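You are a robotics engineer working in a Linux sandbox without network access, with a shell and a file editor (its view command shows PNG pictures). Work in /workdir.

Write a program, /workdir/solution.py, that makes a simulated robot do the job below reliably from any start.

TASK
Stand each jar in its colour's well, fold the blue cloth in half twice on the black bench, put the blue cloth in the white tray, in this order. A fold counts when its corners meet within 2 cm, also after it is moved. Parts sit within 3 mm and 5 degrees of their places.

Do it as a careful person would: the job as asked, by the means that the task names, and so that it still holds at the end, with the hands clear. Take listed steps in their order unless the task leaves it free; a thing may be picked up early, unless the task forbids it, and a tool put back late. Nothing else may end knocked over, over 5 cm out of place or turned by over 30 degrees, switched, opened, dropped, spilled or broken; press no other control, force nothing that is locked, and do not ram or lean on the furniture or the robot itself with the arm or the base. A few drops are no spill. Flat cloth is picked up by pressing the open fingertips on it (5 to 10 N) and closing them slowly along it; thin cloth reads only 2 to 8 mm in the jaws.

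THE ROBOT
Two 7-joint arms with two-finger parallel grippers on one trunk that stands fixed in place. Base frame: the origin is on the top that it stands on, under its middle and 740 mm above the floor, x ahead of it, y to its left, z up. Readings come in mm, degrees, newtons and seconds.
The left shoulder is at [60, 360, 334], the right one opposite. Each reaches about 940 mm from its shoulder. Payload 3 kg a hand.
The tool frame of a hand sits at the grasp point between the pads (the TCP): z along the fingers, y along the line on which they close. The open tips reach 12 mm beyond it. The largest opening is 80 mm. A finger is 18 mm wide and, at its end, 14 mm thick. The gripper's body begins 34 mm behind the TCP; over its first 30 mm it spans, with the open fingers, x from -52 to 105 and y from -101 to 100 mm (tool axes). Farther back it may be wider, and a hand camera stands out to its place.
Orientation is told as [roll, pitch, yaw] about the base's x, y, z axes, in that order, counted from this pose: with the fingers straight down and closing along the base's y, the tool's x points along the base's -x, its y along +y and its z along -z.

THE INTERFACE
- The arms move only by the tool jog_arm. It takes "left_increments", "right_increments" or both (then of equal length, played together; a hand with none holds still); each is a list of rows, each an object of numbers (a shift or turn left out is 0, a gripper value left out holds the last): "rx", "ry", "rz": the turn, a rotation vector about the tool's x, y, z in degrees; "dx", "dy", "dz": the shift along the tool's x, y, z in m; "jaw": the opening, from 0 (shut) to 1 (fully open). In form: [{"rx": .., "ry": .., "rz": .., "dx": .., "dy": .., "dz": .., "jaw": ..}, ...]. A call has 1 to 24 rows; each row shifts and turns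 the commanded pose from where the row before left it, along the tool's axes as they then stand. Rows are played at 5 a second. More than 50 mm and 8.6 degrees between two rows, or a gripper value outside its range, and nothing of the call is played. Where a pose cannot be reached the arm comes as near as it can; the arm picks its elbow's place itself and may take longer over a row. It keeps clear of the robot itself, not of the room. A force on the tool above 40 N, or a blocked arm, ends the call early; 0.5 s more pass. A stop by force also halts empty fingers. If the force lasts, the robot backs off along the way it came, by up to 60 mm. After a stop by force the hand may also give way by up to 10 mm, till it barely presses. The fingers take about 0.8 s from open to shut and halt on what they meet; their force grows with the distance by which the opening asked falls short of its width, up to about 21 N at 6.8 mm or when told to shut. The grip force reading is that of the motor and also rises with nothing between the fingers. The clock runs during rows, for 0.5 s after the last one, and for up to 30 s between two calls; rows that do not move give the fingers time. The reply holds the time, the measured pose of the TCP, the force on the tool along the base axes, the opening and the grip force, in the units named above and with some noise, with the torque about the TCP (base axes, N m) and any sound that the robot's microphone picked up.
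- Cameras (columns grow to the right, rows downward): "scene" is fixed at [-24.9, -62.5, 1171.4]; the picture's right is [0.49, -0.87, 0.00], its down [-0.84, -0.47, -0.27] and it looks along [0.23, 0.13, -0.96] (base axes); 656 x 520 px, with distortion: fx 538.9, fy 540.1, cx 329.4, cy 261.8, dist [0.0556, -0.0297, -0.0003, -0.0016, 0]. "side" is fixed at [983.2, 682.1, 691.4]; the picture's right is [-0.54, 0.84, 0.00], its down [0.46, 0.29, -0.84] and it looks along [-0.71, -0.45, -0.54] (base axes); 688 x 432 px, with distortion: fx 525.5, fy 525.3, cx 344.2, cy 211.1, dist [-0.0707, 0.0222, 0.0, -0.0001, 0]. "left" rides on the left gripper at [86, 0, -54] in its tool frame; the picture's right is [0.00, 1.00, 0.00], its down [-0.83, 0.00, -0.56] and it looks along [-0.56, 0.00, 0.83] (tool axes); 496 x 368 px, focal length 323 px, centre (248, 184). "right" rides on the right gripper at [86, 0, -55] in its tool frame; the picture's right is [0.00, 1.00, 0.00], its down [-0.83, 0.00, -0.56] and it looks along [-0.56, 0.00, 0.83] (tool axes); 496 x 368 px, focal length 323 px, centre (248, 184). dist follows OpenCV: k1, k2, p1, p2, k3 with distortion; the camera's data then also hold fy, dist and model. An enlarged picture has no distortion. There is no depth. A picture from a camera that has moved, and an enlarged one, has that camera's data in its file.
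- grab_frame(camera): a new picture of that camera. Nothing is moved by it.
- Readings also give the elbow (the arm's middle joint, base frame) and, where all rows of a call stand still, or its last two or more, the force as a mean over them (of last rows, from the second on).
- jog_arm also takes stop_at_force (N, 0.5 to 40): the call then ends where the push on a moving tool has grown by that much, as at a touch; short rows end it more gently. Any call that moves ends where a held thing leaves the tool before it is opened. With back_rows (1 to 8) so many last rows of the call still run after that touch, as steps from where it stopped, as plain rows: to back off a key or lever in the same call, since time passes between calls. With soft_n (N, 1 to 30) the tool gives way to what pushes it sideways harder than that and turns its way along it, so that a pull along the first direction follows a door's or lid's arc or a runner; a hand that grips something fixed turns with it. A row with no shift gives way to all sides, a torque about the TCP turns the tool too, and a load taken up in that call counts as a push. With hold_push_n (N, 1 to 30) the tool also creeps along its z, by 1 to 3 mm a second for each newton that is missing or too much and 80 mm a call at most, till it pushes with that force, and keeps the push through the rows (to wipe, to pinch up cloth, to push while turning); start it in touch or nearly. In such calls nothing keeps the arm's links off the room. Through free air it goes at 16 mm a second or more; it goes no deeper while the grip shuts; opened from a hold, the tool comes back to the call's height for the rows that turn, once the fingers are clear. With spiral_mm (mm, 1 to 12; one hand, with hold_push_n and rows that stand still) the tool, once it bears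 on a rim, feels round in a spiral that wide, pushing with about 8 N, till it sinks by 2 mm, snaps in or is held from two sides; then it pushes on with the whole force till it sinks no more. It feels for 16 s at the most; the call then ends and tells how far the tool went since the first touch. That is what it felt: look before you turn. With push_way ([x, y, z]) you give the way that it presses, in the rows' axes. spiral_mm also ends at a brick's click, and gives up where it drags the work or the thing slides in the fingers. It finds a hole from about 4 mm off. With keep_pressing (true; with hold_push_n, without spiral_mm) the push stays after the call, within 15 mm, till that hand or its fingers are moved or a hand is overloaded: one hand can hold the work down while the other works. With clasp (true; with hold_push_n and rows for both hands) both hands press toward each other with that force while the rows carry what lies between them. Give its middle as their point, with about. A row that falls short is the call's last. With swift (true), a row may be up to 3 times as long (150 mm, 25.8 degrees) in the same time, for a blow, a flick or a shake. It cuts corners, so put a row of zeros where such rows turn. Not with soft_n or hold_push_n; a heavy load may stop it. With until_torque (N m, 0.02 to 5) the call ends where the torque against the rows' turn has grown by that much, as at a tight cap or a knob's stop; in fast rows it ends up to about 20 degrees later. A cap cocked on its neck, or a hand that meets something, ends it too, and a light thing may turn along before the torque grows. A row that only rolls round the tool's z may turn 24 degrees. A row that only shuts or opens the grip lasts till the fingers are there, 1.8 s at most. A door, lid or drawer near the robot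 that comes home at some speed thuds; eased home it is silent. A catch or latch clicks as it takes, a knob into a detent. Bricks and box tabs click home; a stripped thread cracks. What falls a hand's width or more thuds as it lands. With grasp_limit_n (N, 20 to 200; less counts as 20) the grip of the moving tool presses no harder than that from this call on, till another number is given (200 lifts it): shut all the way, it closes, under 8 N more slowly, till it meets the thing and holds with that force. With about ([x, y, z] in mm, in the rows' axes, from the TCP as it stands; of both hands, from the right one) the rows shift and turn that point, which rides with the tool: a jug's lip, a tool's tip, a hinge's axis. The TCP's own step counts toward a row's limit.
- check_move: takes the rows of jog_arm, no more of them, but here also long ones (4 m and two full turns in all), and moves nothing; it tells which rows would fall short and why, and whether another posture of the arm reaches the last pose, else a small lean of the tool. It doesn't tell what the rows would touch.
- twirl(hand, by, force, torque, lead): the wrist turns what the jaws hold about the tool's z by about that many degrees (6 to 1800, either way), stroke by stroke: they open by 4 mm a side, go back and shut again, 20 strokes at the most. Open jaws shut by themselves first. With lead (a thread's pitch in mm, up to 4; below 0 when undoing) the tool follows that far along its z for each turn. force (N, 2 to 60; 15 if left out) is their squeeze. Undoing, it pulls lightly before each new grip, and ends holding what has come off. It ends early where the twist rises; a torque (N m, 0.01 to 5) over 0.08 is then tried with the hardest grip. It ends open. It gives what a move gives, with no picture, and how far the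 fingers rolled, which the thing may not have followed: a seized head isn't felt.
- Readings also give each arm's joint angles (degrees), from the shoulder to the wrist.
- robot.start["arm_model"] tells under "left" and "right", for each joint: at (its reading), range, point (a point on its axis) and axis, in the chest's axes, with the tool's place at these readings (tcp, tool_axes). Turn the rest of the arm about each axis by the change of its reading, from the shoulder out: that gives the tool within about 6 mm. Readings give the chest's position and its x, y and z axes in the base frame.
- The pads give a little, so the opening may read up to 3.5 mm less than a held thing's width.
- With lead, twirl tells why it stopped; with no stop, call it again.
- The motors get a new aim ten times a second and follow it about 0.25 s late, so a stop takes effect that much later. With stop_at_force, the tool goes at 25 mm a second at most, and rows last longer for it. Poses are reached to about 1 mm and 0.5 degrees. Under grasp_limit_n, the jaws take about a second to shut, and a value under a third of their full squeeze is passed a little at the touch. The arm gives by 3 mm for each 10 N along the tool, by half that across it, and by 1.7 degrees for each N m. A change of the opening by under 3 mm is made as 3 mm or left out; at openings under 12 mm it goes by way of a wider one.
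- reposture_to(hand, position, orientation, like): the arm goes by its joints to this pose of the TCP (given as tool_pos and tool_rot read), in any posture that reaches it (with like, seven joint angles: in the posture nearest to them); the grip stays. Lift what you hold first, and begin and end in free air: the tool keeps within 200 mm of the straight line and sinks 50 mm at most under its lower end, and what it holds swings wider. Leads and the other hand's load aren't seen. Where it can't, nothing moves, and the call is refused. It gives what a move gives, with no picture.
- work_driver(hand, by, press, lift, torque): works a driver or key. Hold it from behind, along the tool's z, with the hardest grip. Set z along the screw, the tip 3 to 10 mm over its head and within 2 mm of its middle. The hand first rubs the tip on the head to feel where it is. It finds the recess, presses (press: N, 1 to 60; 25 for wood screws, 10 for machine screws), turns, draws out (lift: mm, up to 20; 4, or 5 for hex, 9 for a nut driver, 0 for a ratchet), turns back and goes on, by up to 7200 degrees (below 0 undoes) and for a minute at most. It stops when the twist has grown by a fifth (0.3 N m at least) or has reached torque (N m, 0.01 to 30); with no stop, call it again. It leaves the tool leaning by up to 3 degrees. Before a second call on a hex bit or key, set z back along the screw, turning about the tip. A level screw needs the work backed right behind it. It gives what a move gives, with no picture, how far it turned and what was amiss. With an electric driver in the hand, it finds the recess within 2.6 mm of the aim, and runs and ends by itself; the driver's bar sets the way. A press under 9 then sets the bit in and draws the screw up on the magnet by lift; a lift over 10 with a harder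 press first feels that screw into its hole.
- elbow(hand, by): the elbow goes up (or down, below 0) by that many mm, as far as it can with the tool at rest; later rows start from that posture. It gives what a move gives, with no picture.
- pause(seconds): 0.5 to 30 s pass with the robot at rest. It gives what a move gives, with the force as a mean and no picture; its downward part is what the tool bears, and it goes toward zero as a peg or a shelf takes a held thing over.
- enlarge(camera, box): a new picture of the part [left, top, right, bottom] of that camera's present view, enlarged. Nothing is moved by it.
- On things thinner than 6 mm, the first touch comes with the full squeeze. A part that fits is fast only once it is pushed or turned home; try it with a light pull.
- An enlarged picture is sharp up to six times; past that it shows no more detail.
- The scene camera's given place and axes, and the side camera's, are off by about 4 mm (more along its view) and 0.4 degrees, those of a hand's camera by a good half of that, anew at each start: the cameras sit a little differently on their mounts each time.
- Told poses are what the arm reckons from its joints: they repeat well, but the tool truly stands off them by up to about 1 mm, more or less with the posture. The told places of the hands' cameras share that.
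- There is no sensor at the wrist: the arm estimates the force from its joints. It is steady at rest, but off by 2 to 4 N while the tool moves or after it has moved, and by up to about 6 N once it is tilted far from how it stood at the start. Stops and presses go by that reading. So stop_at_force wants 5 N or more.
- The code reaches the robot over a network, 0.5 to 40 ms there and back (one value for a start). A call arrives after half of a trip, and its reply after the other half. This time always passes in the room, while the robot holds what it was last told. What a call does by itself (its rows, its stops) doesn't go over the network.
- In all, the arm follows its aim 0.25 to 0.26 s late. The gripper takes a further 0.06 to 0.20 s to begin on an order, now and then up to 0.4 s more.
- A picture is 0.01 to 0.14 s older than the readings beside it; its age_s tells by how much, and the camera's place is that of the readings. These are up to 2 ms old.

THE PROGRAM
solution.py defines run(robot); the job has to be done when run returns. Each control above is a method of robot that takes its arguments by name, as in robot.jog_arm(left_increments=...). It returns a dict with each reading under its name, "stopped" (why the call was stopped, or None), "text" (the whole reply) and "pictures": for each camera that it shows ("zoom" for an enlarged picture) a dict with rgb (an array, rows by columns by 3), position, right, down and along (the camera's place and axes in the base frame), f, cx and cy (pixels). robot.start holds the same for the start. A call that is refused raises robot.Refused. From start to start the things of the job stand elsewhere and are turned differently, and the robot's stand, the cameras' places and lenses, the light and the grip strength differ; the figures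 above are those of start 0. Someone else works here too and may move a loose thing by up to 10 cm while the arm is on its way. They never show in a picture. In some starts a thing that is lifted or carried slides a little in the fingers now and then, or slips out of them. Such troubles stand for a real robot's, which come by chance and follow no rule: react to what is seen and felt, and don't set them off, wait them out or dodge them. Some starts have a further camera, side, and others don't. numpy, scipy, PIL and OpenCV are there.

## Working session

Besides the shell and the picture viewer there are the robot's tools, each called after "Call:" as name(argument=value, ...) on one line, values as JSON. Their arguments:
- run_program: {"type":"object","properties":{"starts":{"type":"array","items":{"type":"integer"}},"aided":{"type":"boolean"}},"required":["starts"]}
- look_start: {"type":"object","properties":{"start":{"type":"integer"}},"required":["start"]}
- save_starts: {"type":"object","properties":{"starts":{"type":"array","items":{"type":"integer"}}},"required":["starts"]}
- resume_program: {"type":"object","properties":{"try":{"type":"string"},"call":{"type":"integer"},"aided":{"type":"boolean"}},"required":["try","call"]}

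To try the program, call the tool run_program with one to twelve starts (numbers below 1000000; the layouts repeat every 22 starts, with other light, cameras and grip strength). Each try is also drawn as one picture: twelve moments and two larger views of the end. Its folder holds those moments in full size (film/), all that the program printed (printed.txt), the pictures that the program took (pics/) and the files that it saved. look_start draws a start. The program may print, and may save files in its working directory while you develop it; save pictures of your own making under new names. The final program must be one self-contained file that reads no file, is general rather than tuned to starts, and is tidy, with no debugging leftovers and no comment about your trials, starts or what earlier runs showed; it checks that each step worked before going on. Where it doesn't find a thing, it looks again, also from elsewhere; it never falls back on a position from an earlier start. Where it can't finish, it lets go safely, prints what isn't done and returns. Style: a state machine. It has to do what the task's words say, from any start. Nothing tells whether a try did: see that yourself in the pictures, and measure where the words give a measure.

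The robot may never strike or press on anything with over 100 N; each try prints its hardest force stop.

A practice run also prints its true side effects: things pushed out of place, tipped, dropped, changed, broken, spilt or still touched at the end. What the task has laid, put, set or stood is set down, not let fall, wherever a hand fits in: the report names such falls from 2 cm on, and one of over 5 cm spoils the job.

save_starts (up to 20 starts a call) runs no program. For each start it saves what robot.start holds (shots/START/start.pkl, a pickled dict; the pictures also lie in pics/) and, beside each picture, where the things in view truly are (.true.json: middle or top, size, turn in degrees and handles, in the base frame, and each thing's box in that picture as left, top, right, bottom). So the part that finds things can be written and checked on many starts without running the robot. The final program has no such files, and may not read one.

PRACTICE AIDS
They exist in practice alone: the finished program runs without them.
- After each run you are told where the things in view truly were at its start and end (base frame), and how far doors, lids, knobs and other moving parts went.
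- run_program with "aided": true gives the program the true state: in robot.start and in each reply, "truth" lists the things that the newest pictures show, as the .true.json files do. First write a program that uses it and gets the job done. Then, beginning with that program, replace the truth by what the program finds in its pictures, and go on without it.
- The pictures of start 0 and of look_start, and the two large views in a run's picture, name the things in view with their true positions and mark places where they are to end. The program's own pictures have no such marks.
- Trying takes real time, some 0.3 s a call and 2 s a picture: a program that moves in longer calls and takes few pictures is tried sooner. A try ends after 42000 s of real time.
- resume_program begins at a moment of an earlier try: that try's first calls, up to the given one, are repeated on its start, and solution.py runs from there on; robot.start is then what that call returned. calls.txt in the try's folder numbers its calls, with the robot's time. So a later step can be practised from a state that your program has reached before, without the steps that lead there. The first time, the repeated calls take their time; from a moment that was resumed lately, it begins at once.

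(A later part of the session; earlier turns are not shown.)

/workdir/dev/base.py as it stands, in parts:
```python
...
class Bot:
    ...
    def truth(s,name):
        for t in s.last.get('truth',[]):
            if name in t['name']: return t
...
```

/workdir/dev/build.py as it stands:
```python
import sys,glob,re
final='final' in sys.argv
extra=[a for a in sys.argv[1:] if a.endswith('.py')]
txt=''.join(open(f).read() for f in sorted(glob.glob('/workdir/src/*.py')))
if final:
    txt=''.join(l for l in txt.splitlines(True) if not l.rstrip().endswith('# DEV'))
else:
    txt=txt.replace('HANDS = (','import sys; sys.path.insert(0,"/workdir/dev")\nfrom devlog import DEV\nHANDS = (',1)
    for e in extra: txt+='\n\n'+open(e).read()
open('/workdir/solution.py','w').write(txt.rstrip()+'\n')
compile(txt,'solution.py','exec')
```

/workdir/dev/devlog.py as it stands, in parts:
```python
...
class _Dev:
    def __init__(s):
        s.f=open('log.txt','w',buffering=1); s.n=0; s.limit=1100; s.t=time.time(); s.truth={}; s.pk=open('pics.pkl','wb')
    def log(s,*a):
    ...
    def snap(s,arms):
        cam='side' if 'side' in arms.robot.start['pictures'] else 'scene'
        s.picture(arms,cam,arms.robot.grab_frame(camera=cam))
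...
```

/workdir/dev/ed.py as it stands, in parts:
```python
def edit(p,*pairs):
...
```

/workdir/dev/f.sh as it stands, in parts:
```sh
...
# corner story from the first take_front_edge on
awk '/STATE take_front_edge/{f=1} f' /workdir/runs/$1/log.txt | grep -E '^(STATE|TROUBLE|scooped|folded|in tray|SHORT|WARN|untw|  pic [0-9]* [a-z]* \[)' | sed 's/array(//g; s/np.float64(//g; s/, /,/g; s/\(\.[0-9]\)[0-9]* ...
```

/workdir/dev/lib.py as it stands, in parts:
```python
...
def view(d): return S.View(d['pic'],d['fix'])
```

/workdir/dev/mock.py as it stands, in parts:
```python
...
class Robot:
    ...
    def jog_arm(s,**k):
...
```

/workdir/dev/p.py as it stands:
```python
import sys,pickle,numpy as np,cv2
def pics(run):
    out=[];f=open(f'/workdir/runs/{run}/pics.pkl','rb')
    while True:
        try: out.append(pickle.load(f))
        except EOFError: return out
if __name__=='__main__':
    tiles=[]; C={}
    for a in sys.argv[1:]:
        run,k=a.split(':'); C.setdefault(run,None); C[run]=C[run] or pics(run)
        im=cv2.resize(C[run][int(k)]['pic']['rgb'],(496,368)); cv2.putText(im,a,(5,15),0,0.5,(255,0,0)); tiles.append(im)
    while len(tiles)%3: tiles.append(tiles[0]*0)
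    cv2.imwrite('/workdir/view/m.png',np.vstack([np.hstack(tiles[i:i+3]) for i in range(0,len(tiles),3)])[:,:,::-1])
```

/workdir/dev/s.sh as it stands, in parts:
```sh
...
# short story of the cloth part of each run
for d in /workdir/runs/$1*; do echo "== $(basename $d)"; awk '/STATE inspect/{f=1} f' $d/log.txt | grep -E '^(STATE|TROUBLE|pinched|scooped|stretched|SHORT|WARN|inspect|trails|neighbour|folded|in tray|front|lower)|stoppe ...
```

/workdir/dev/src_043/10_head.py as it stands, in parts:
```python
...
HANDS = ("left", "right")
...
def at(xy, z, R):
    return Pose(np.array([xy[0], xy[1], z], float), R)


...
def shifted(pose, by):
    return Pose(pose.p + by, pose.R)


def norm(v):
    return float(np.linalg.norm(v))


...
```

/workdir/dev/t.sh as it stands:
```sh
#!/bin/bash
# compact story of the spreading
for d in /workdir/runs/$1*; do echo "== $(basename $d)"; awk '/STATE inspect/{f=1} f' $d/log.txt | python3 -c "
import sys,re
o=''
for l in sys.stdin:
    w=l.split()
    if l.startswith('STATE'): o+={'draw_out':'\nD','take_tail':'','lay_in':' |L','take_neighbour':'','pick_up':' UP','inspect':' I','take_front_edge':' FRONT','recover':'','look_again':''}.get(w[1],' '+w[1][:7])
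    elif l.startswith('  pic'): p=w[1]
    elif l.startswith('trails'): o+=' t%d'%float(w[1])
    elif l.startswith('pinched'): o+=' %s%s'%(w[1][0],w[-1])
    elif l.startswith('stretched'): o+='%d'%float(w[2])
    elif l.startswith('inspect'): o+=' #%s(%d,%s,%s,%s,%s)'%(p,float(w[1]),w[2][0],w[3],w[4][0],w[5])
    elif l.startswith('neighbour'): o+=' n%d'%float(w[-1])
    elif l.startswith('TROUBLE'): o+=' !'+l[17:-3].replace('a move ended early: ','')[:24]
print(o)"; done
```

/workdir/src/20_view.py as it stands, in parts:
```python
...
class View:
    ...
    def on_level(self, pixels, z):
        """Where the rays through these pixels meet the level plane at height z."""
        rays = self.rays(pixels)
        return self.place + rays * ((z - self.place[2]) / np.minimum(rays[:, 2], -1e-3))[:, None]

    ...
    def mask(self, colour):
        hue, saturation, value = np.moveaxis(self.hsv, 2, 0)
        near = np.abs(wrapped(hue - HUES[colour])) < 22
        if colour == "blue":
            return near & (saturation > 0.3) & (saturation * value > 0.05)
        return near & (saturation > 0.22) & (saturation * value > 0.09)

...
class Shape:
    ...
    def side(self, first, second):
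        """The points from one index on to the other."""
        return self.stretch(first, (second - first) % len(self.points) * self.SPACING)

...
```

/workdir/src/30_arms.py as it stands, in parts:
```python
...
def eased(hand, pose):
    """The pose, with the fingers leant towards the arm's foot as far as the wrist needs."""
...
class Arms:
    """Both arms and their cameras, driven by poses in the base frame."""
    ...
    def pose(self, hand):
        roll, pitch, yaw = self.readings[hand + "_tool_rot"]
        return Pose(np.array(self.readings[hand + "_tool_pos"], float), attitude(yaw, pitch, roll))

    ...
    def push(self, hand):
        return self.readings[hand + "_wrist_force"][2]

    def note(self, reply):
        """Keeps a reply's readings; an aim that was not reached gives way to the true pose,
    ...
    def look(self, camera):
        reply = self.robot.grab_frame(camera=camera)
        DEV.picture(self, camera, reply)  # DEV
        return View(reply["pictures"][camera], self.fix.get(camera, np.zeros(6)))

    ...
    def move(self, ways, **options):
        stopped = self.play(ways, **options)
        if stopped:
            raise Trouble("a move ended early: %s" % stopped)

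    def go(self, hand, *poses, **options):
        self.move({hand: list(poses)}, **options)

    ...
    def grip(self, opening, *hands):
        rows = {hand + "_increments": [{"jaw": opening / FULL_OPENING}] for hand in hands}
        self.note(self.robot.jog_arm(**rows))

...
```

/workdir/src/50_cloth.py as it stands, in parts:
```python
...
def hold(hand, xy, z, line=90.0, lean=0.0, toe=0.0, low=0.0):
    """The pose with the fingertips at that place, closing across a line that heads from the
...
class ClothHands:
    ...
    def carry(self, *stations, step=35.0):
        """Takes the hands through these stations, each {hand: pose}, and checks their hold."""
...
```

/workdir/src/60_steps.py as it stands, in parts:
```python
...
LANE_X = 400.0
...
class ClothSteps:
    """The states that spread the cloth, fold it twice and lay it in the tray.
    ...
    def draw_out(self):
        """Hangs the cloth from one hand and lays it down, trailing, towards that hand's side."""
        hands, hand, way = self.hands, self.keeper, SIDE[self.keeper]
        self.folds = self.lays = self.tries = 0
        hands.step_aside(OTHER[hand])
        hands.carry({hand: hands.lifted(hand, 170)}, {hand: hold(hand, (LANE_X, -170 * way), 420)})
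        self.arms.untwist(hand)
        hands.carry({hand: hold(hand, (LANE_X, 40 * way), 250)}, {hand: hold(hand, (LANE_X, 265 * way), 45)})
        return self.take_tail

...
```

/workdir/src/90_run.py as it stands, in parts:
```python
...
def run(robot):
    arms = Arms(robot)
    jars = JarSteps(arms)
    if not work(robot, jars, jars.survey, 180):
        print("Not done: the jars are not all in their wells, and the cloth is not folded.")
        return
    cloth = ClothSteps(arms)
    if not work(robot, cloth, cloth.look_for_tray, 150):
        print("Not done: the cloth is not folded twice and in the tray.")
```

Call:
resume_program(try="052_start69", call=451, aided=true)

```text
start 69: the program ran to its end; ended at 837 s after 16 calls; force stops 0; side effects: pk cloth is still touched; picture: runs/061_start69/film.png
truly, at the start (base frame, mm): rough paste jar middle [371.0, -96.0, 22.0], turned -80.0 degrees; coarse paste jar middle [445.0, -146.0, 22.0], turned 13.0 degrees; medium paste jar middle [338.0, -217.0, 22.0], turned 34.0 degrees; fine paste jar middle [271.0, 12.0, 22.0], turned -176.0 degrees; blue cloth middle [297.0, 198.0, 22.0], its own corners [[275.0, 81.0, 1.0], [271.0, 218.0, 1.0], [353.0, 297.0, 1.0], [248.0, 239.0, 26.0]], 19% lying open; black bench top [150.0, 200.0, 0.0], turned 90.0 degrees; tray top [331.0, 557.0, 4.0], turned 84.0 degrees; white tray middle [331.0, 557.0, 15.0], turned 84.0 degrees
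truly, at the end (base frame, mm): rough paste jar middle [196.0, -210.0, 28.0], turned -95.0 degrees; coarse paste jar middle [196.0, -150.0, 28.0], turned -2.0 degrees; medium paste jar middle [196.0, -91.0, 28.0], turned 20.0 degrees; fine paste jar middle [196.0, -30.0, 28.0], turned -161.0 degrees; blue cloth middle [414.0, -123.0, 13.0], its own corners [[335.0, 14.0, 1.0], [455.0, -51.0, 29.0], [393.0, -279.0, 61.0], [464.0, -119.0, 1.0]], 42% lying open; black bench top [150.0, 200.0, 0.0], turned 90.0 degrees; tray top [331.0, 557.0, 4.0], turned 84.0 degrees; paste holder middle [200.0, -120.0, 12.0], turned 90.0 degrees
hung [[5, -75, 37], [38, 77, 180], [-1, -21, 455], [14, -66, 155]]  1.9
high [[7, -73, 96], [26, 86, 242], [0, -22, 515], [14, -64, 213]]  1.9
shaken [[6, -74, 95], [27, 84, 241], [-1, -22, 515], [13, -66, 213]]  1.9
shaken [[-8, -77, 91], [26, 83, 240], [-1, -22, 511], [10, -65, 211]]  1.9
laid [[-67, 277, 1], [52, 213, 29], [-10, -15, 61], [61, 144, 1]]  1.9
```

```bash
cd /workdir; python3 - <<'E'
import sys; sys.path.insert(0,'dev'); from ed import edit
edit('60_steps.py',
('''        """Hangs the cloth from one hand and lays it down, trailing, towards that hand's side."""
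''','''        """Hangs the cloth from one hand and lays it down towards that hand's side, far enough
        to pull it straight."""
'''),
('hold(hand, (LANE_X, -170 * way), 420)','hold(hand, (LANE_X, -235 * way), 430)'),
('''        hands.carry({hand: hold(hand, (LANE_X, 40 * way), 250)}, {hand: hold(hand, (LANE_X, 265 * way), 45)})
''','''        hands.carry(*[{hand: hold(hand, (LANE_X, y * way), z)} for y, z in ((-235, 350), (20, 200), (275, 45))])
'''))
E
cat > dev/x12.py <<'E'
def run(robot):
    arms = Arms(robot); C = ClothSteps(arms); C.edge = 529.5
    hand = C.keeper = min(HANDS, key=arms.opening); C.hands.holding = {hand}
    st = C.draw_out; DEV.log("STATE inspect")
    for _ in range(9):
        DEV.log("STATE", st.__name__)
        try: st = st()
        except Trouble as t: DEV.log("TROUBLE", repr(t)); st = C.recover
        if st.__name__ == "inspect": break
E
python3 dev/build.py dev/x12.py
```

```text
(no output)
```

Call:
resume_program(try="052_start69", call=451, aided=true)

```text
start 69: the program ran to its end; ended at 892 s after 39 calls; force stops 0; side effects: none; picture: runs/062_start69/film.png
truly, at the start (base frame, mm): rough paste jar middle [371.0, -96.0, 22.0], turned -80.0 degrees; coarse paste jar middle [445.0, -146.0, 22.0], turned 13.0 degrees; medium paste jar middle [338.0, -217.0, 22.0], turned 34.0 degrees; fine paste jar middle [271.0, 12.0, 22.0], turned -176.0 degrees; blue cloth middle [297.0, 198.0, 22.0], its own corners [[275.0, 81.0, 1.0], [271.0, 218.0, 1.0], [353.0, 297.0, 1.0], [248.0, 239.0, 26.0]], 19% lying open; black bench top [150.0, 200.0, 0.0], turned 90.0 degrees; tray top [331.0, 557.0, 4.0], turned 84.0 degrees; white tray middle [331.0, 557.0, 15.0], turned 84.0 degrees
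truly, at the end (base frame, mm): rough paste jar middle [196.0, -210.0, 28.0], turned -95.0 degrees; coarse paste jar middle [196.0, -150.0, 28.0], turned -2.0 degrees; medium paste jar middle [196.0, -91.0, 28.0], turned 20.0 degrees; fine paste jar middle [196.0, -30.0, 28.0], turned -161.0 degrees; blue cloth middle [347.0, 6.0, 4.0], its own corners [[473.0, 170.0, 1.0], [467.0, -142.0, 8.0], [354.0, -126.0, 30.0], [273.0, 144.0, 15.0]], 69% lying open; black bench top [150.0, 200.0, 0.0], turned 90.0 degrees; tray top [331.0, 557.0, 4.0], turned 84.0 degrees; paste holder middle [200.0, -120.0, 12.0], turned 90.0 degrees; white tray middle [331.0, 557.0, 15.0], turned 84.0 degrees
```

```bash
cd /workdir; dev/t.sh 062; grep -E 'WARN|SHORT' runs/062*/log.txt | cut -c1-150; grep -B1 '^trails' runs/062*/log.txt | cut -c1-120
```

```text
== 062_start69
 I
D t344 l3.3 |L305 #3(289,F,17,F,70) n251 l2.6 |L258 #6(318,T,11,T,69)
  pic 0 left [[411, 71, 1], [471, -52, 32], [391, -294, 66], [407, -66, 1]] 73.0 0.39
trails 344.8430845821105
```

```bash
cd /workdir; sed -i 's/cloth.look_for_tray, 150/cloth.look_for_tray, 200/' src/90_run.py; sed -i 's/s.limit=1100/s.limit=1300/' dev/devlog.py; python3 dev/build.py && python3 dev/mock.py; cp -r src dev/src_063
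```

```text
(no output)
```

Call:
run_program(starts=[91,92,94,68,73,75,76,79,82,85,86,87], aided=false)

```text
start 91: the program ran to its end; ended at 461 s after 516 calls; force stops 0; side effects: pk cloth on the floor; picture: runs/063_start91/film.png
truly, at the start (base frame, mm): rough paste jar middle [371.0, -96.0, 22.0], turned -80.0 degrees; coarse paste jar middle [445.0, -146.0, 22.0], turned 13.0 degrees; medium paste jar middle [338.0, -217.0, 22.0], turned 34.0 degrees; fine paste jar middle [271.0, 12.0, 22.0], turned -176.0 degrees; blue cloth middle [297.0, 198.0, 22.0], its own corners [[275.0, 81.0, 1.0], [271.0, 218.0, 1.0], [353.0, 297.0, 1.0], [248.0, 239.0, 26.0]], 19% lying open; black bench top [150.0, 200.0, 0.0], turned 90.0 degrees; tray top [331.0, 557.0, 4.0], turned 84.0 degrees; white tray middle [331.0, 557.0, 15.0], turned 84.0 degrees
truly, at the end (base frame, mm): rough paste jar middle [196.0, -210.0, 28.0], turned -91.0 degrees; coarse paste jar middle [196.0, -150.0, 28.0], turned -1.0 degrees; medium paste jar middle [196.0, -90.0, 28.0], turned 19.0 degrees; fine paste jar middle [196.0, -30.0, 28.0], turned -161.0 degrees; blue cloth middle [622.0, 459.0, -730.0], its own corners [[630.0, 546.0, -739.0], [709.0, 570.0, -732.0], [717.0, 517.0, -735.0], [535.0, 528.0, -739.0]], 36% lying open; black bench top [150.0, 200.0, 0.0], turned 90.0 degrees; tray top [331.0, 557.0, 4.0], turned 84.0 degrees; white tray middle [331.0, 557.0, 15.0], turned 84.0 degrees
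 not in view
Setback in inspect: the cloth is not in view
Setback in inspect: the cloth is not in view
Setback in inspect: the cloth is not in view
Setback in inspect: the cloth is not in view
Setback in inspect: the cloth is not in view
Setback in inspect: the cloth is not in view
Setback in inspect: the cloth is not in view
Setback in inspect: the cloth is not in view
Setback in inspect: the cloth is not in view
Setback in inspect: the cloth is not in view
Setback in inspect: the cloth is not in view
Setback in inspect: the cloth is not in view
Setback in inspect: the cloth is not in view
Setback in inspect: the cloth is not in view
Setback in inspect: the cloth is not in view
Setback in inspect: the cloth is not in view
Setback in inspect: the cloth is not in view
Setback in inspect: the cloth is not in view
Setback in inspect: the cloth is not in view
Setback in inspect: the cloth is not in view
Setback in inspect: the cloth is not in view
Setback in inspect: the cloth is not in view
Setback in inspect: the cloth is not in view
Setback in inspect: the cloth is not in view
Setback in inspect: the cloth is not in view
Setback in inspect: the cloth is not in view
Setback in inspect: the cloth is not in view
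Setback in inspect: the cloth is not in view
Setback in inspect: the cloth is not in view
Setback in inspect: the cloth is not in view
Setback in inspect: the cloth is not in view
Setback in inspect: the cloth is not in view
Setback in inspect: the cloth is not in view
Setback in inspect: the cloth is not in view
Setback in inspect: the cloth is not in view
Setback in inspect: the cloth is not in view
Setback in inspect: the cloth is not in view
Setback in inspect: the cloth is not in view
Setback in inspect: the cloth is not in view
Setback in inspect: the cloth is not in view
Setback in inspect: the cloth is not in view
Setback in inspect: the cloth is not in view
Setback in inspect: the cloth is not in view
Setback in inspect: the cloth is not in view
Setback in inspect: the cloth is not in view
Setback in inspect: the cloth is not in view
Setback in inspect: the cloth is not in view
Setback in inspect: the cloth is not in view
Setback in inspect: the cloth is not in view
Setback in inspect: the cloth is not in view
Setback in inspect: the cloth is not in view
Setback in inspect: the cloth is not in view
Setback in inspect: the cloth is not in view
Setback in inspect: the cloth is not in view
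Not done: the cloth is not folded twice and in the tray.

start 92: the program ran to its end; ended at 656 s after 391 calls; force stops 0; side effects: none; picture: runs/063_start92/film.png
truly, at the start (base frame, mm): rough paste jar middle [246.0, 75.0, 23.0], turned -139.0 degrees; coarse paste jar middle [296.0, -350.0, 22.0], turned -60.0 degrees; medium paste jar middle [317.0, 22.0, 22.0], turned -111.0 degrees; fine paste jar middle [426.0, -206.0, 22.0], turned 172.0 degrees; blue cloth middle [266.0, 177.0, 20.0], its own corners [[261.0, 82.0, 1.0], [228.0, 200.0, 1.0], [238.0, 293.0, 1.0], [267.0, 243.0, 26.0]], 24% lying open; black bench top [150.0, 150.0, 0.0], turned 90.0 degrees; tray top [305.0, 498.0, 4.0], turned 55.0 degrees; white tray middle [305.0, 498.0, 15.0], turned 55.0 degrees
truly, at the end (base frame, mm): rough paste jar middle [194.0, -259.0, 28.0], turned -94.0 degrees; coarse paste jar middle [195.0, -200.0, 28.0], turned -75.0 degrees; medium paste jar middle [195.0, -139.0, 28.0], turned -126.0 degrees; fine paste jar middle [195.0, -79.0, 28.0], turned 157.0 degrees; blue cloth middle [302.0, 501.0, 8.0], its own corners [[290.0, 604.0, 6.0], [284.0, 607.0, 5.0], [279.0, 601.0, 11.0], [285.0, 604.0, 7.0]], 27% lying open; black bench top [150.0, 150.0, 0.0], turned 90.0 degrees; tray top [305.0, 498.0, 4.0], turned 55.0 degrees; white tray middle [305.0, 498.0, 15.0], turned 55.0 degrees

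start 94: the program ran to its end; ended at 936 s after 550 calls; force stops 0; side effects: none; picture: runs/063_start94/film.png
truly, at the start (base frame, mm): rough paste jar middle [280.0, -146.0, 22.0], turned 24.0 degrees; coarse paste jar middle [315.0, -81.0, 22.0], turned 101.0 degrees; medium paste jar middle [444.0, -36.0, 22.0], turned 101.0 degrees; fine paste jar middle [218.0, 76.0, 22.0], turned 147.0 degrees; blue cloth middle [285.0, 244.0, 23.0], its own corners [[232.0, 141.0, 1.0], [253.0, 272.0, 1.0], [371.0, 316.0, 1.0], [245.0, 281.0, 27.0]], 19% lying open; black bench top [150.0, 200.0, 0.0], turned 90.0 degrees; tray top [261.0, 575.0, 4.0], turned 99.0 degrees; white tray middle [261.0, 575.0, 15.0], turned 99.0 degrees
truly, at the end (base frame, mm): rough paste jar middle [196.0, -210.0, 28.0], turned 69.0 degrees; coarse paste jar middle [196.0, -150.0, 28.0], turned 86.0 degrees; medium paste jar middle [196.0, -90.0, 28.0], turned 87.0 degrees; fine paste jar middle [196.0, -30.0, 28.0], turned 132.0 degrees; blue cloth middle [258.0, 577.0, 8.0], its own corners [[174.0, 646.0, 5.0], [178.0, 638.0, 14.0], [177.0, 640.0, 9.0], [182.0, 646.0, 7.0]], 27% lying open; black bench top [150.0, 200.0, 0.0], turned 90.0 degrees; tray top [261.0, 575.0, 4.0], turned 99.0 degrees
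Setback in lay_in: a move ended early: fell short

start 68: the program ran to its end; ended at 538 s after 334 calls; force stops 0; side effects: none; picture: runs/063_start68/film.png
truly, at the start (base frame, mm): rough paste jar middle [489.0, -231.0, 22.0], turned -152.0 degrees; coarse paste jar middle [383.0, -220.0, 22.0], turned 175.0 degrees; medium paste jar middle [315.0, -358.0, 22.0], turned 173.0 degrees; fine paste jar middle [324.0, -114.0, 22.0], turned 96.0 degrees; blue cloth middle [288.0, 226.0, 20.0], its own corners [[326.0, 103.0, 1.0], [266.0, 227.0, 1.0], [322.0, 335.0, 3.0], [256.0, 296.0, 43.0]], 21% lying open; tray top [296.0, 463.0, 4.0], turned 105.0 degrees
truly, at the end (base frame, mm): rough paste jar middle [197.0, -260.0, 28.0], turned -167.0 degrees; coarse paste jar middle [196.0, -200.0, 28.0], turned 160.0 degrees; medium paste jar middle [196.0, -139.0, 28.0], turned 159.0 degrees; fine paste jar middle [196.0, -81.0, 28.0], turned 80.0 degrees; blue cloth middle [288.0, 466.0, 8.0], its own corners [[204.0, 526.0, 13.0], [199.0, 521.0, 5.0], [200.0, 525.0, 6.0], [203.0, 527.0, 7.0]], 27% lying open; black bench top [150.0, 150.0, 0.0], turned 90.0 degrees; tray top [296.0, 463.0, 4.0], turned 105.0 degrees; white tray middle [296.0, 463.0, 15.0], turned 105.0 degrees

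start 73: the program ran to its end; ended at 449 s after 286 calls; force stops 0; side effects: none; picture: runs/063_start73/film.png
truly, at the start (base frame, mm): rough paste jar middle [478.0, -82.0, 22.0], turned -85.0 degrees; coarse paste jar middle [193.0, 66.0, 22.0], turned -1.0 degrees; medium paste jar middle [340.0, -3.0, 22.0], turned 67.0 degrees; fine paste jar middle [331.0, -122.0, 22.0], turned -124.0 degrees; blue cloth middle [292.0, 240.0, 23.0], its own corners [[323.0, 128.0, 1.0], [262.0, 255.0, 1.0], [314.0, 360.0, 1.0], [240.0, 255.0, 44.0]], 19% lying open; black bench top [150.0, 200.0, 0.0], turned 90.0 degrees; tray top [327.0, 513.0, 4.0], turned 88.0 degrees; white tray middle [327.0, 513.0, 15.0], turned 88.0 degrees
truly, at the end (base frame, mm): rough paste jar middle [196.0, -210.0, 28.0], turned -100.0 degrees; coarse paste jar middle [196.0, -150.0, 28.0], turned -17.0 degrees; medium paste jar middle [196.0, -90.0, 28.0], turned 53.0 degrees; fine paste jar middle [196.0, -30.0, 28.0], turned -139.0 degrees; blue cloth middle [323.0, 514.0, 8.0], its own corners [[254.0, 596.0, 5.0], [255.0, 590.0, 14.0], [258.0, 596.0, 8.0], [260.0, 593.0, 7.0]], 27% lying open; black bench top [150.0, 200.0, 0.0], turned 90.0 degrees; tray top [327.0, 513.0, 4.0], turned 88.0 degrees; white tray middle [327.0, 513.0, 15.0], turned 88.0 degrees

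start 75: the program ran to its end; ended at 784 s after 453 calls; force stops 0; side effects: none; picture: runs/063_start75/film.png
truly, at the start (base frame, mm): rough paste jar middle [392.0, -280.0, 22.0], turned -111.0 degrees; coarse paste jar middle [370.0, -60.0, 22.0], turned -22.0 degrees; medium paste jar middle [212.0, 139.0, 22.0], turned -49.0 degrees; fine paste jar middle [316.0, -295.0, 22.0], turned -88.0 degrees; blue cloth middle [300.0, 249.0, 21.0], its own corners [[330.0, 136.0, 1.0], [271.0, 260.0, 1.0], [300.0, 352.0, 1.0], [256.0, 278.0, 39.0]], 19% lying open; black bench top [150.0, 200.0, 0.0], turned 90.0 degrees; tray top [237.0, 580.0, 4.0], turned 106.0 degrees; white tray middle [237.0, 580.0, 15.0], turned 106.0 degrees
truly, at the end (base frame, mm): rough paste jar middle [196.0, -210.0, 28.0], turned -126.0 degrees; coarse paste jar middle [196.0, -150.0, 28.0], turned -37.0 degrees; medium paste jar middle [196.0, -90.0, 28.0], turned -62.0 degrees; fine paste jar middle [196.0, -30.0, 28.0], turned -101.0 degrees; blue cloth middle [231.0, 577.0, 8.0], its own corners [[147.0, 635.0, 7.0], [141.0, 632.0, 5.0], [143.0, 632.0, 10.0], [143.0, 633.0, 8.0]], 27% lying open; black bench top [150.0, 200.0, 0.0], turned 90.0 degrees; tray top [237.0, 580.0, 4.0], turned 106.0 degrees

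start 76: the program ran to its end; ended at 697 s after 442 calls; force stops 1, the hardest at 40 N; side effects: none; picture: runs/063_start76/film.png
truly, at the start (base frame, mm): rough paste jar middle [310.0, -136.0, 22.0], turned -120.0 degrees; coarse paste jar middle [390.0, 62.0, 22.0], turned -57.0 degrees; medium paste jar middle [210.0, 71.0, 22.0], turned -87.0 degrees; fine paste jar middle [436.0, -76.0, 22.0], turned 79.0 degrees; blue cloth middle [355.0, 174.0, 28.0], its own corners [[400.0, 98.0, 1.0], [326.0, 185.0, 1.0], [380.0, 291.0, 1.0], [288.0, 220.0, 18.0]], 20% lying open; black bench top [150.0, 200.0, 0.0], turned 90.0 degrees; tray top [300.0, 508.0, 4.0], turned 86.0 degrees; white tray middle [300.0, 508.0, 15.0], turned 86.0 degrees
truly, at the end (base frame, mm): rough paste jar middle [197.0, -210.0, 28.0], turned -135.0 degrees; coarse paste jar middle [196.0, -150.0, 28.0], turned -102.0 degrees; medium paste jar middle [196.0, -90.0, 28.0], turned -102.0 degrees; fine paste jar middle [196.0, -30.0, 28.0], turned 64.0 degrees; blue cloth middle [299.0, 511.0, 8.0], its own corners [[234.0, 590.0, 7.0], [230.0, 588.0, 5.0], [225.0, 587.0, 12.0], [228.0, 590.0, 9.0]], 27% lying open; black bench top [150.0, 200.0, 0.0], turned 90.0 degrees; tray top [300.0, 508.0, 4.0], turned 86.0 degrees; white tray middle [300.0, 508.0, 15.0], turned 86.0 degrees
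Setback in lay_in: a move ended early: fell short

start 79: the program ran to its end; ended at 494 s after 340 calls; force stops 0; side effects: none; picture: runs/063_start79/film.png
truly, at the start (base frame, mm): rough paste jar middle [379.0, -88.0, 22.0], turned 0.0 degrees; coarse paste jar middle [198.0, -287.0, 22.0], turned -145.0 degrees; medium paste jar middle [334.0, -218.0, 22.0], turned -38.0 degrees; fine paste jar middle [310.0, -38.0, 22.0], turned -144.0 degrees; blue cloth middle [327.0, 195.0, 24.0], its own corners [[317.0, 86.0, 1.0], [287.0, 211.0, 1.0], [361.0, 308.0, 1.0], [311.0, 187.0, 51.0]], 20% lying open; black bench top [150.0, 200.0, 0.0], turned 90.0 degrees; tray top [363.0, 520.0, 4.0], turned 82.0 degrees; paste holder middle [200.0, -120.0, 12.0], turned 90.0 degrees; white tray middle [363.0, 520.0, 15.0], turned 82.0 degrees
truly, at the end (base frame, mm): rough paste jar middle [196.0, -209.0, 28.0], turned 31.0 degrees; coarse paste jar middle [196.0, -150.0, 28.0], turned -160.0 degrees; medium paste jar middle [196.0, -90.0, 28.0], turned -54.0 degrees; fine paste jar middle [197.0, -30.0, 28.0], turned -148.0 degrees; blue cloth middle [356.0, 527.0, 9.0], its own corners [[296.0, 616.0, 10.0], [293.0, 609.0, 10.0], [295.0, 616.0, 5.0], [304.0, 616.0, 8.0]], 27% lying open; black bench top [150.0, 200.0, 0.0], turned 90.0 degrees; tray top [363.0, 520.0, 4.0], turned 82.0 degrees; white tray middle [363.0, 520.0, 15.0], turned 82.0 degrees

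start 82: the program ran to its end; ended at 562 s after 351 calls; force stops 0; side effects: none; picture: runs/063_start82/film.png
truly, at the start (base frame, mm): rough paste jar middle [290.0, 61.0, 22.0], turned -79.0 degrees; coarse paste jar middle [338.0, -293.0, 22.0], turned -149.0 degrees; medium paste jar middle [162.0, 135.0, 22.0], turned 175.0 degrees; fine paste jar middle [446.0, -105.0, 22.0], turned -62.0 degrees; blue cloth middle [272.0, 213.0, 24.0], its own corners [[231.0, 102.0, 1.0], [255.0, 242.0, 1.0], [354.0, 299.0, 1.0], [290.0, 303.0, 22.0]], 18% lying open; black bench top [150.0, 200.0, 0.0], turned 90.0 degrees; tray top [296.0, 545.0, 4.0], turned 61.0 degrees; white tray middle [296.0, 545.0, 15.0], turned 61.0 degrees; paste holder middle [200.0, -120.0, 12.0], turned 90.0 degrees
truly, at the end (base frame, mm): rough paste jar middle [196.0, -210.0, 28.0], turned -109.0 degrees; coarse paste jar middle [196.0, -150.0, 28.0], turned -164.0 degrees; medium paste jar middle [196.0, -90.0, 28.0], turned 161.0 degrees; fine paste jar middle [196.0, -29.0, 28.0], turned -77.0 degrees; blue cloth middle [296.0, 552.0, 8.0], its own corners [[261.0, 647.0, 28.0], [267.0, 635.0, 17.0], [270.0, 650.0, 24.0], [264.0, 649.0, 26.0]], 28% lying open; black bench top [150.0, 200.0, 0.0], turned 90.0 degrees; tray top [296.0, 545.0, 4.0], turned 61.0 degrees; white tray middle [296.0, 545.0, 15.0], turned 61.0 degrees

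start 85: the program ran to its end; ended at 410 s after 292 calls; force stops 2, the hardest at 40 N; side effects: none; picture: runs/063_start85/film.png
truly, at the start (base frame, mm): rough paste jar middle [392.0, -116.0, 22.0], turned 175.0 degrees; coarse paste jar middle [354.0, 63.0, 22.0], turned -58.0 degrees; medium paste jar middle [371.0, -27.0, 22.0], turned 102.0 degrees; fine paste jar middle [419.0, -212.0, 22.0], turned 176.0 degrees; blue cloth middle [290.0, 237.0, 21.0], its own corners [[292.0, 124.0, 1.0], [233.0, 231.0, 2.0], [285.0, 332.0, 1.0], [275.0, 230.0, 71.0]], 20% lying open; black bench top [150.0, 200.0, 0.0], turned 90.0 degrees; tray top [373.0, 504.0, 4.0], turned 91.0 degrees; white tray middle [373.0, 504.0, 15.0], turned 91.0 degrees
truly, at the end (base frame, mm): rough paste jar middle [197.0, -210.0, 28.0], turned 161.0 degrees; coarse paste jar middle [197.0, -150.0, 28.0], turned -73.0 degrees; medium paste jar middle [197.0, -90.0, 28.0], turned 87.0 degrees; fine paste jar middle [197.0, -30.0, 28.0], turned 162.0 degrees; blue cloth middle [369.0, 507.0, 8.0], its own corners [[304.0, 590.0, 8.0], [299.0, 582.0, 9.0], [297.0, 581.0, 11.0], [300.0, 586.0, 5.0]], 27% lying open; black bench top [150.0, 200.0, 0.0], turned 90.0 degrees; tray top [373.0, 504.0, 4.0], turned 91.0 degrees; white tray middle [373.0, 504.0, 15.0], turned 91.0 degrees

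start 86: the program ran to its end; ended at 438 s after 292 calls; force stops 0; side effects: none; picture: runs/063_start86/film.png
truly, at the start (base frame, mm): rough paste jar middle [357.0, -147.0, 22.0], turned -139.0 degrees; coarse paste jar middle [343.0, 45.0, 22.0], turned 163.0 degrees; medium paste jar middle [212.0, -279.0, 22.0], turned -179.0 degrees; fine paste jar middle [438.0, 53.0, 22.0], turned -173.0 degrees; blue cloth middle [300.0, 273.0, 23.0], its own corners [[308.0, 160.0, 3.0], [275.0, 294.0, 1.0], [338.0, 380.0, 1.0], [261.0, 310.0, 43.0]], 19% lying open; black bench top [150.0, 200.0, 0.0], turned 90.0 degrees; tray top [327.0, 533.0, 4.0], turned 80.0 degrees; white tray middle [327.0, 533.0, 15.0], turned 80.0 degrees
truly, at the end (base frame, mm): rough paste jar middle [195.0, -210.0, 28.0], turned -154.0 degrees; coarse paste jar middle [196.0, -150.0, 28.0], turned 143.0 degrees; medium paste jar middle [196.0, -90.0, 28.0], turned 162.0 degrees; fine paste jar middle [196.0, -30.0, 28.0], turned 155.0 degrees; blue cloth middle [323.0, 539.0, 8.0], its own corners [[269.0, 630.0, 5.0], [273.0, 631.0, 6.0], [274.0, 631.0, 8.0], [270.0, 628.0, 10.0]], 27% lying open; black bench top [150.0, 200.0, 0.0], turned 90.0 degrees; tray top [327.0, 533.0, 4.0], turned 80.0 degrees; white tray middle [327.0, 533.0, 15.0], turned 80.0 degrees

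start 87: the program ran to its end; ended at 451 s after 289 calls; force stops 0; side effects: none; picture: runs/063_start87/film.png
truly, at the start (base frame, mm): rough paste jar middle [357.0, -109.0, 22.0], turned 41.0 degrees; coarse paste jar middle [362.0, -319.0, 22.0], turned 70.0 degrees; medium paste jar middle [335.0, -24.0, 22.0], turned 173.0 degrees; fine paste jar middle [479.0, -167.0, 22.0], turned 72.0 degrees; blue cloth middle [354.0, 251.0, 27.0], its own corners [[350.0, 123.0, 1.0], [336.0, 265.0, 1.0], [414.0, 336.0, 1.0], [335.0, 333.0, 32.0]], 19% lying open; black bench top [150.0, 200.0, 0.0], turned 90.0 degrees; tray top [370.0, 554.0, 4.0], turned 81.0 degrees; white tray middle [370.0, 554.0, 15.0], turned 81.0 degrees; paste holder middle [200.0, -120.0, 12.0], turned 90.0 degrees
truly, at the end (base frame, mm): rough paste jar middle [197.0, -210.0, 28.0], turned 26.0 degrees; coarse paste jar middle [197.0, -150.0, 28.0], turned 49.0 degrees; medium paste jar middle [196.0, -90.0, 28.0], turned 158.0 degrees; fine paste jar middle [196.0, -30.0, 28.0], turned 57.0 degrees; blue cloth middle [362.0, 556.0, 8.0], its own corners [[306.0, 645.0, 5.0], [306.0, 643.0, 14.0], [310.0, 647.0, 9.0], [313.0, 644.0, 7.0]], 26% lying open; black bench top [150.0, 200.0, 0.0], turned 90.0 degrees; tray top [370.0, 554.0, 4.0], turned 81.0 degrees; white tray middle [370.0, 554.0, 15.0], turned 81.0 degrees
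```

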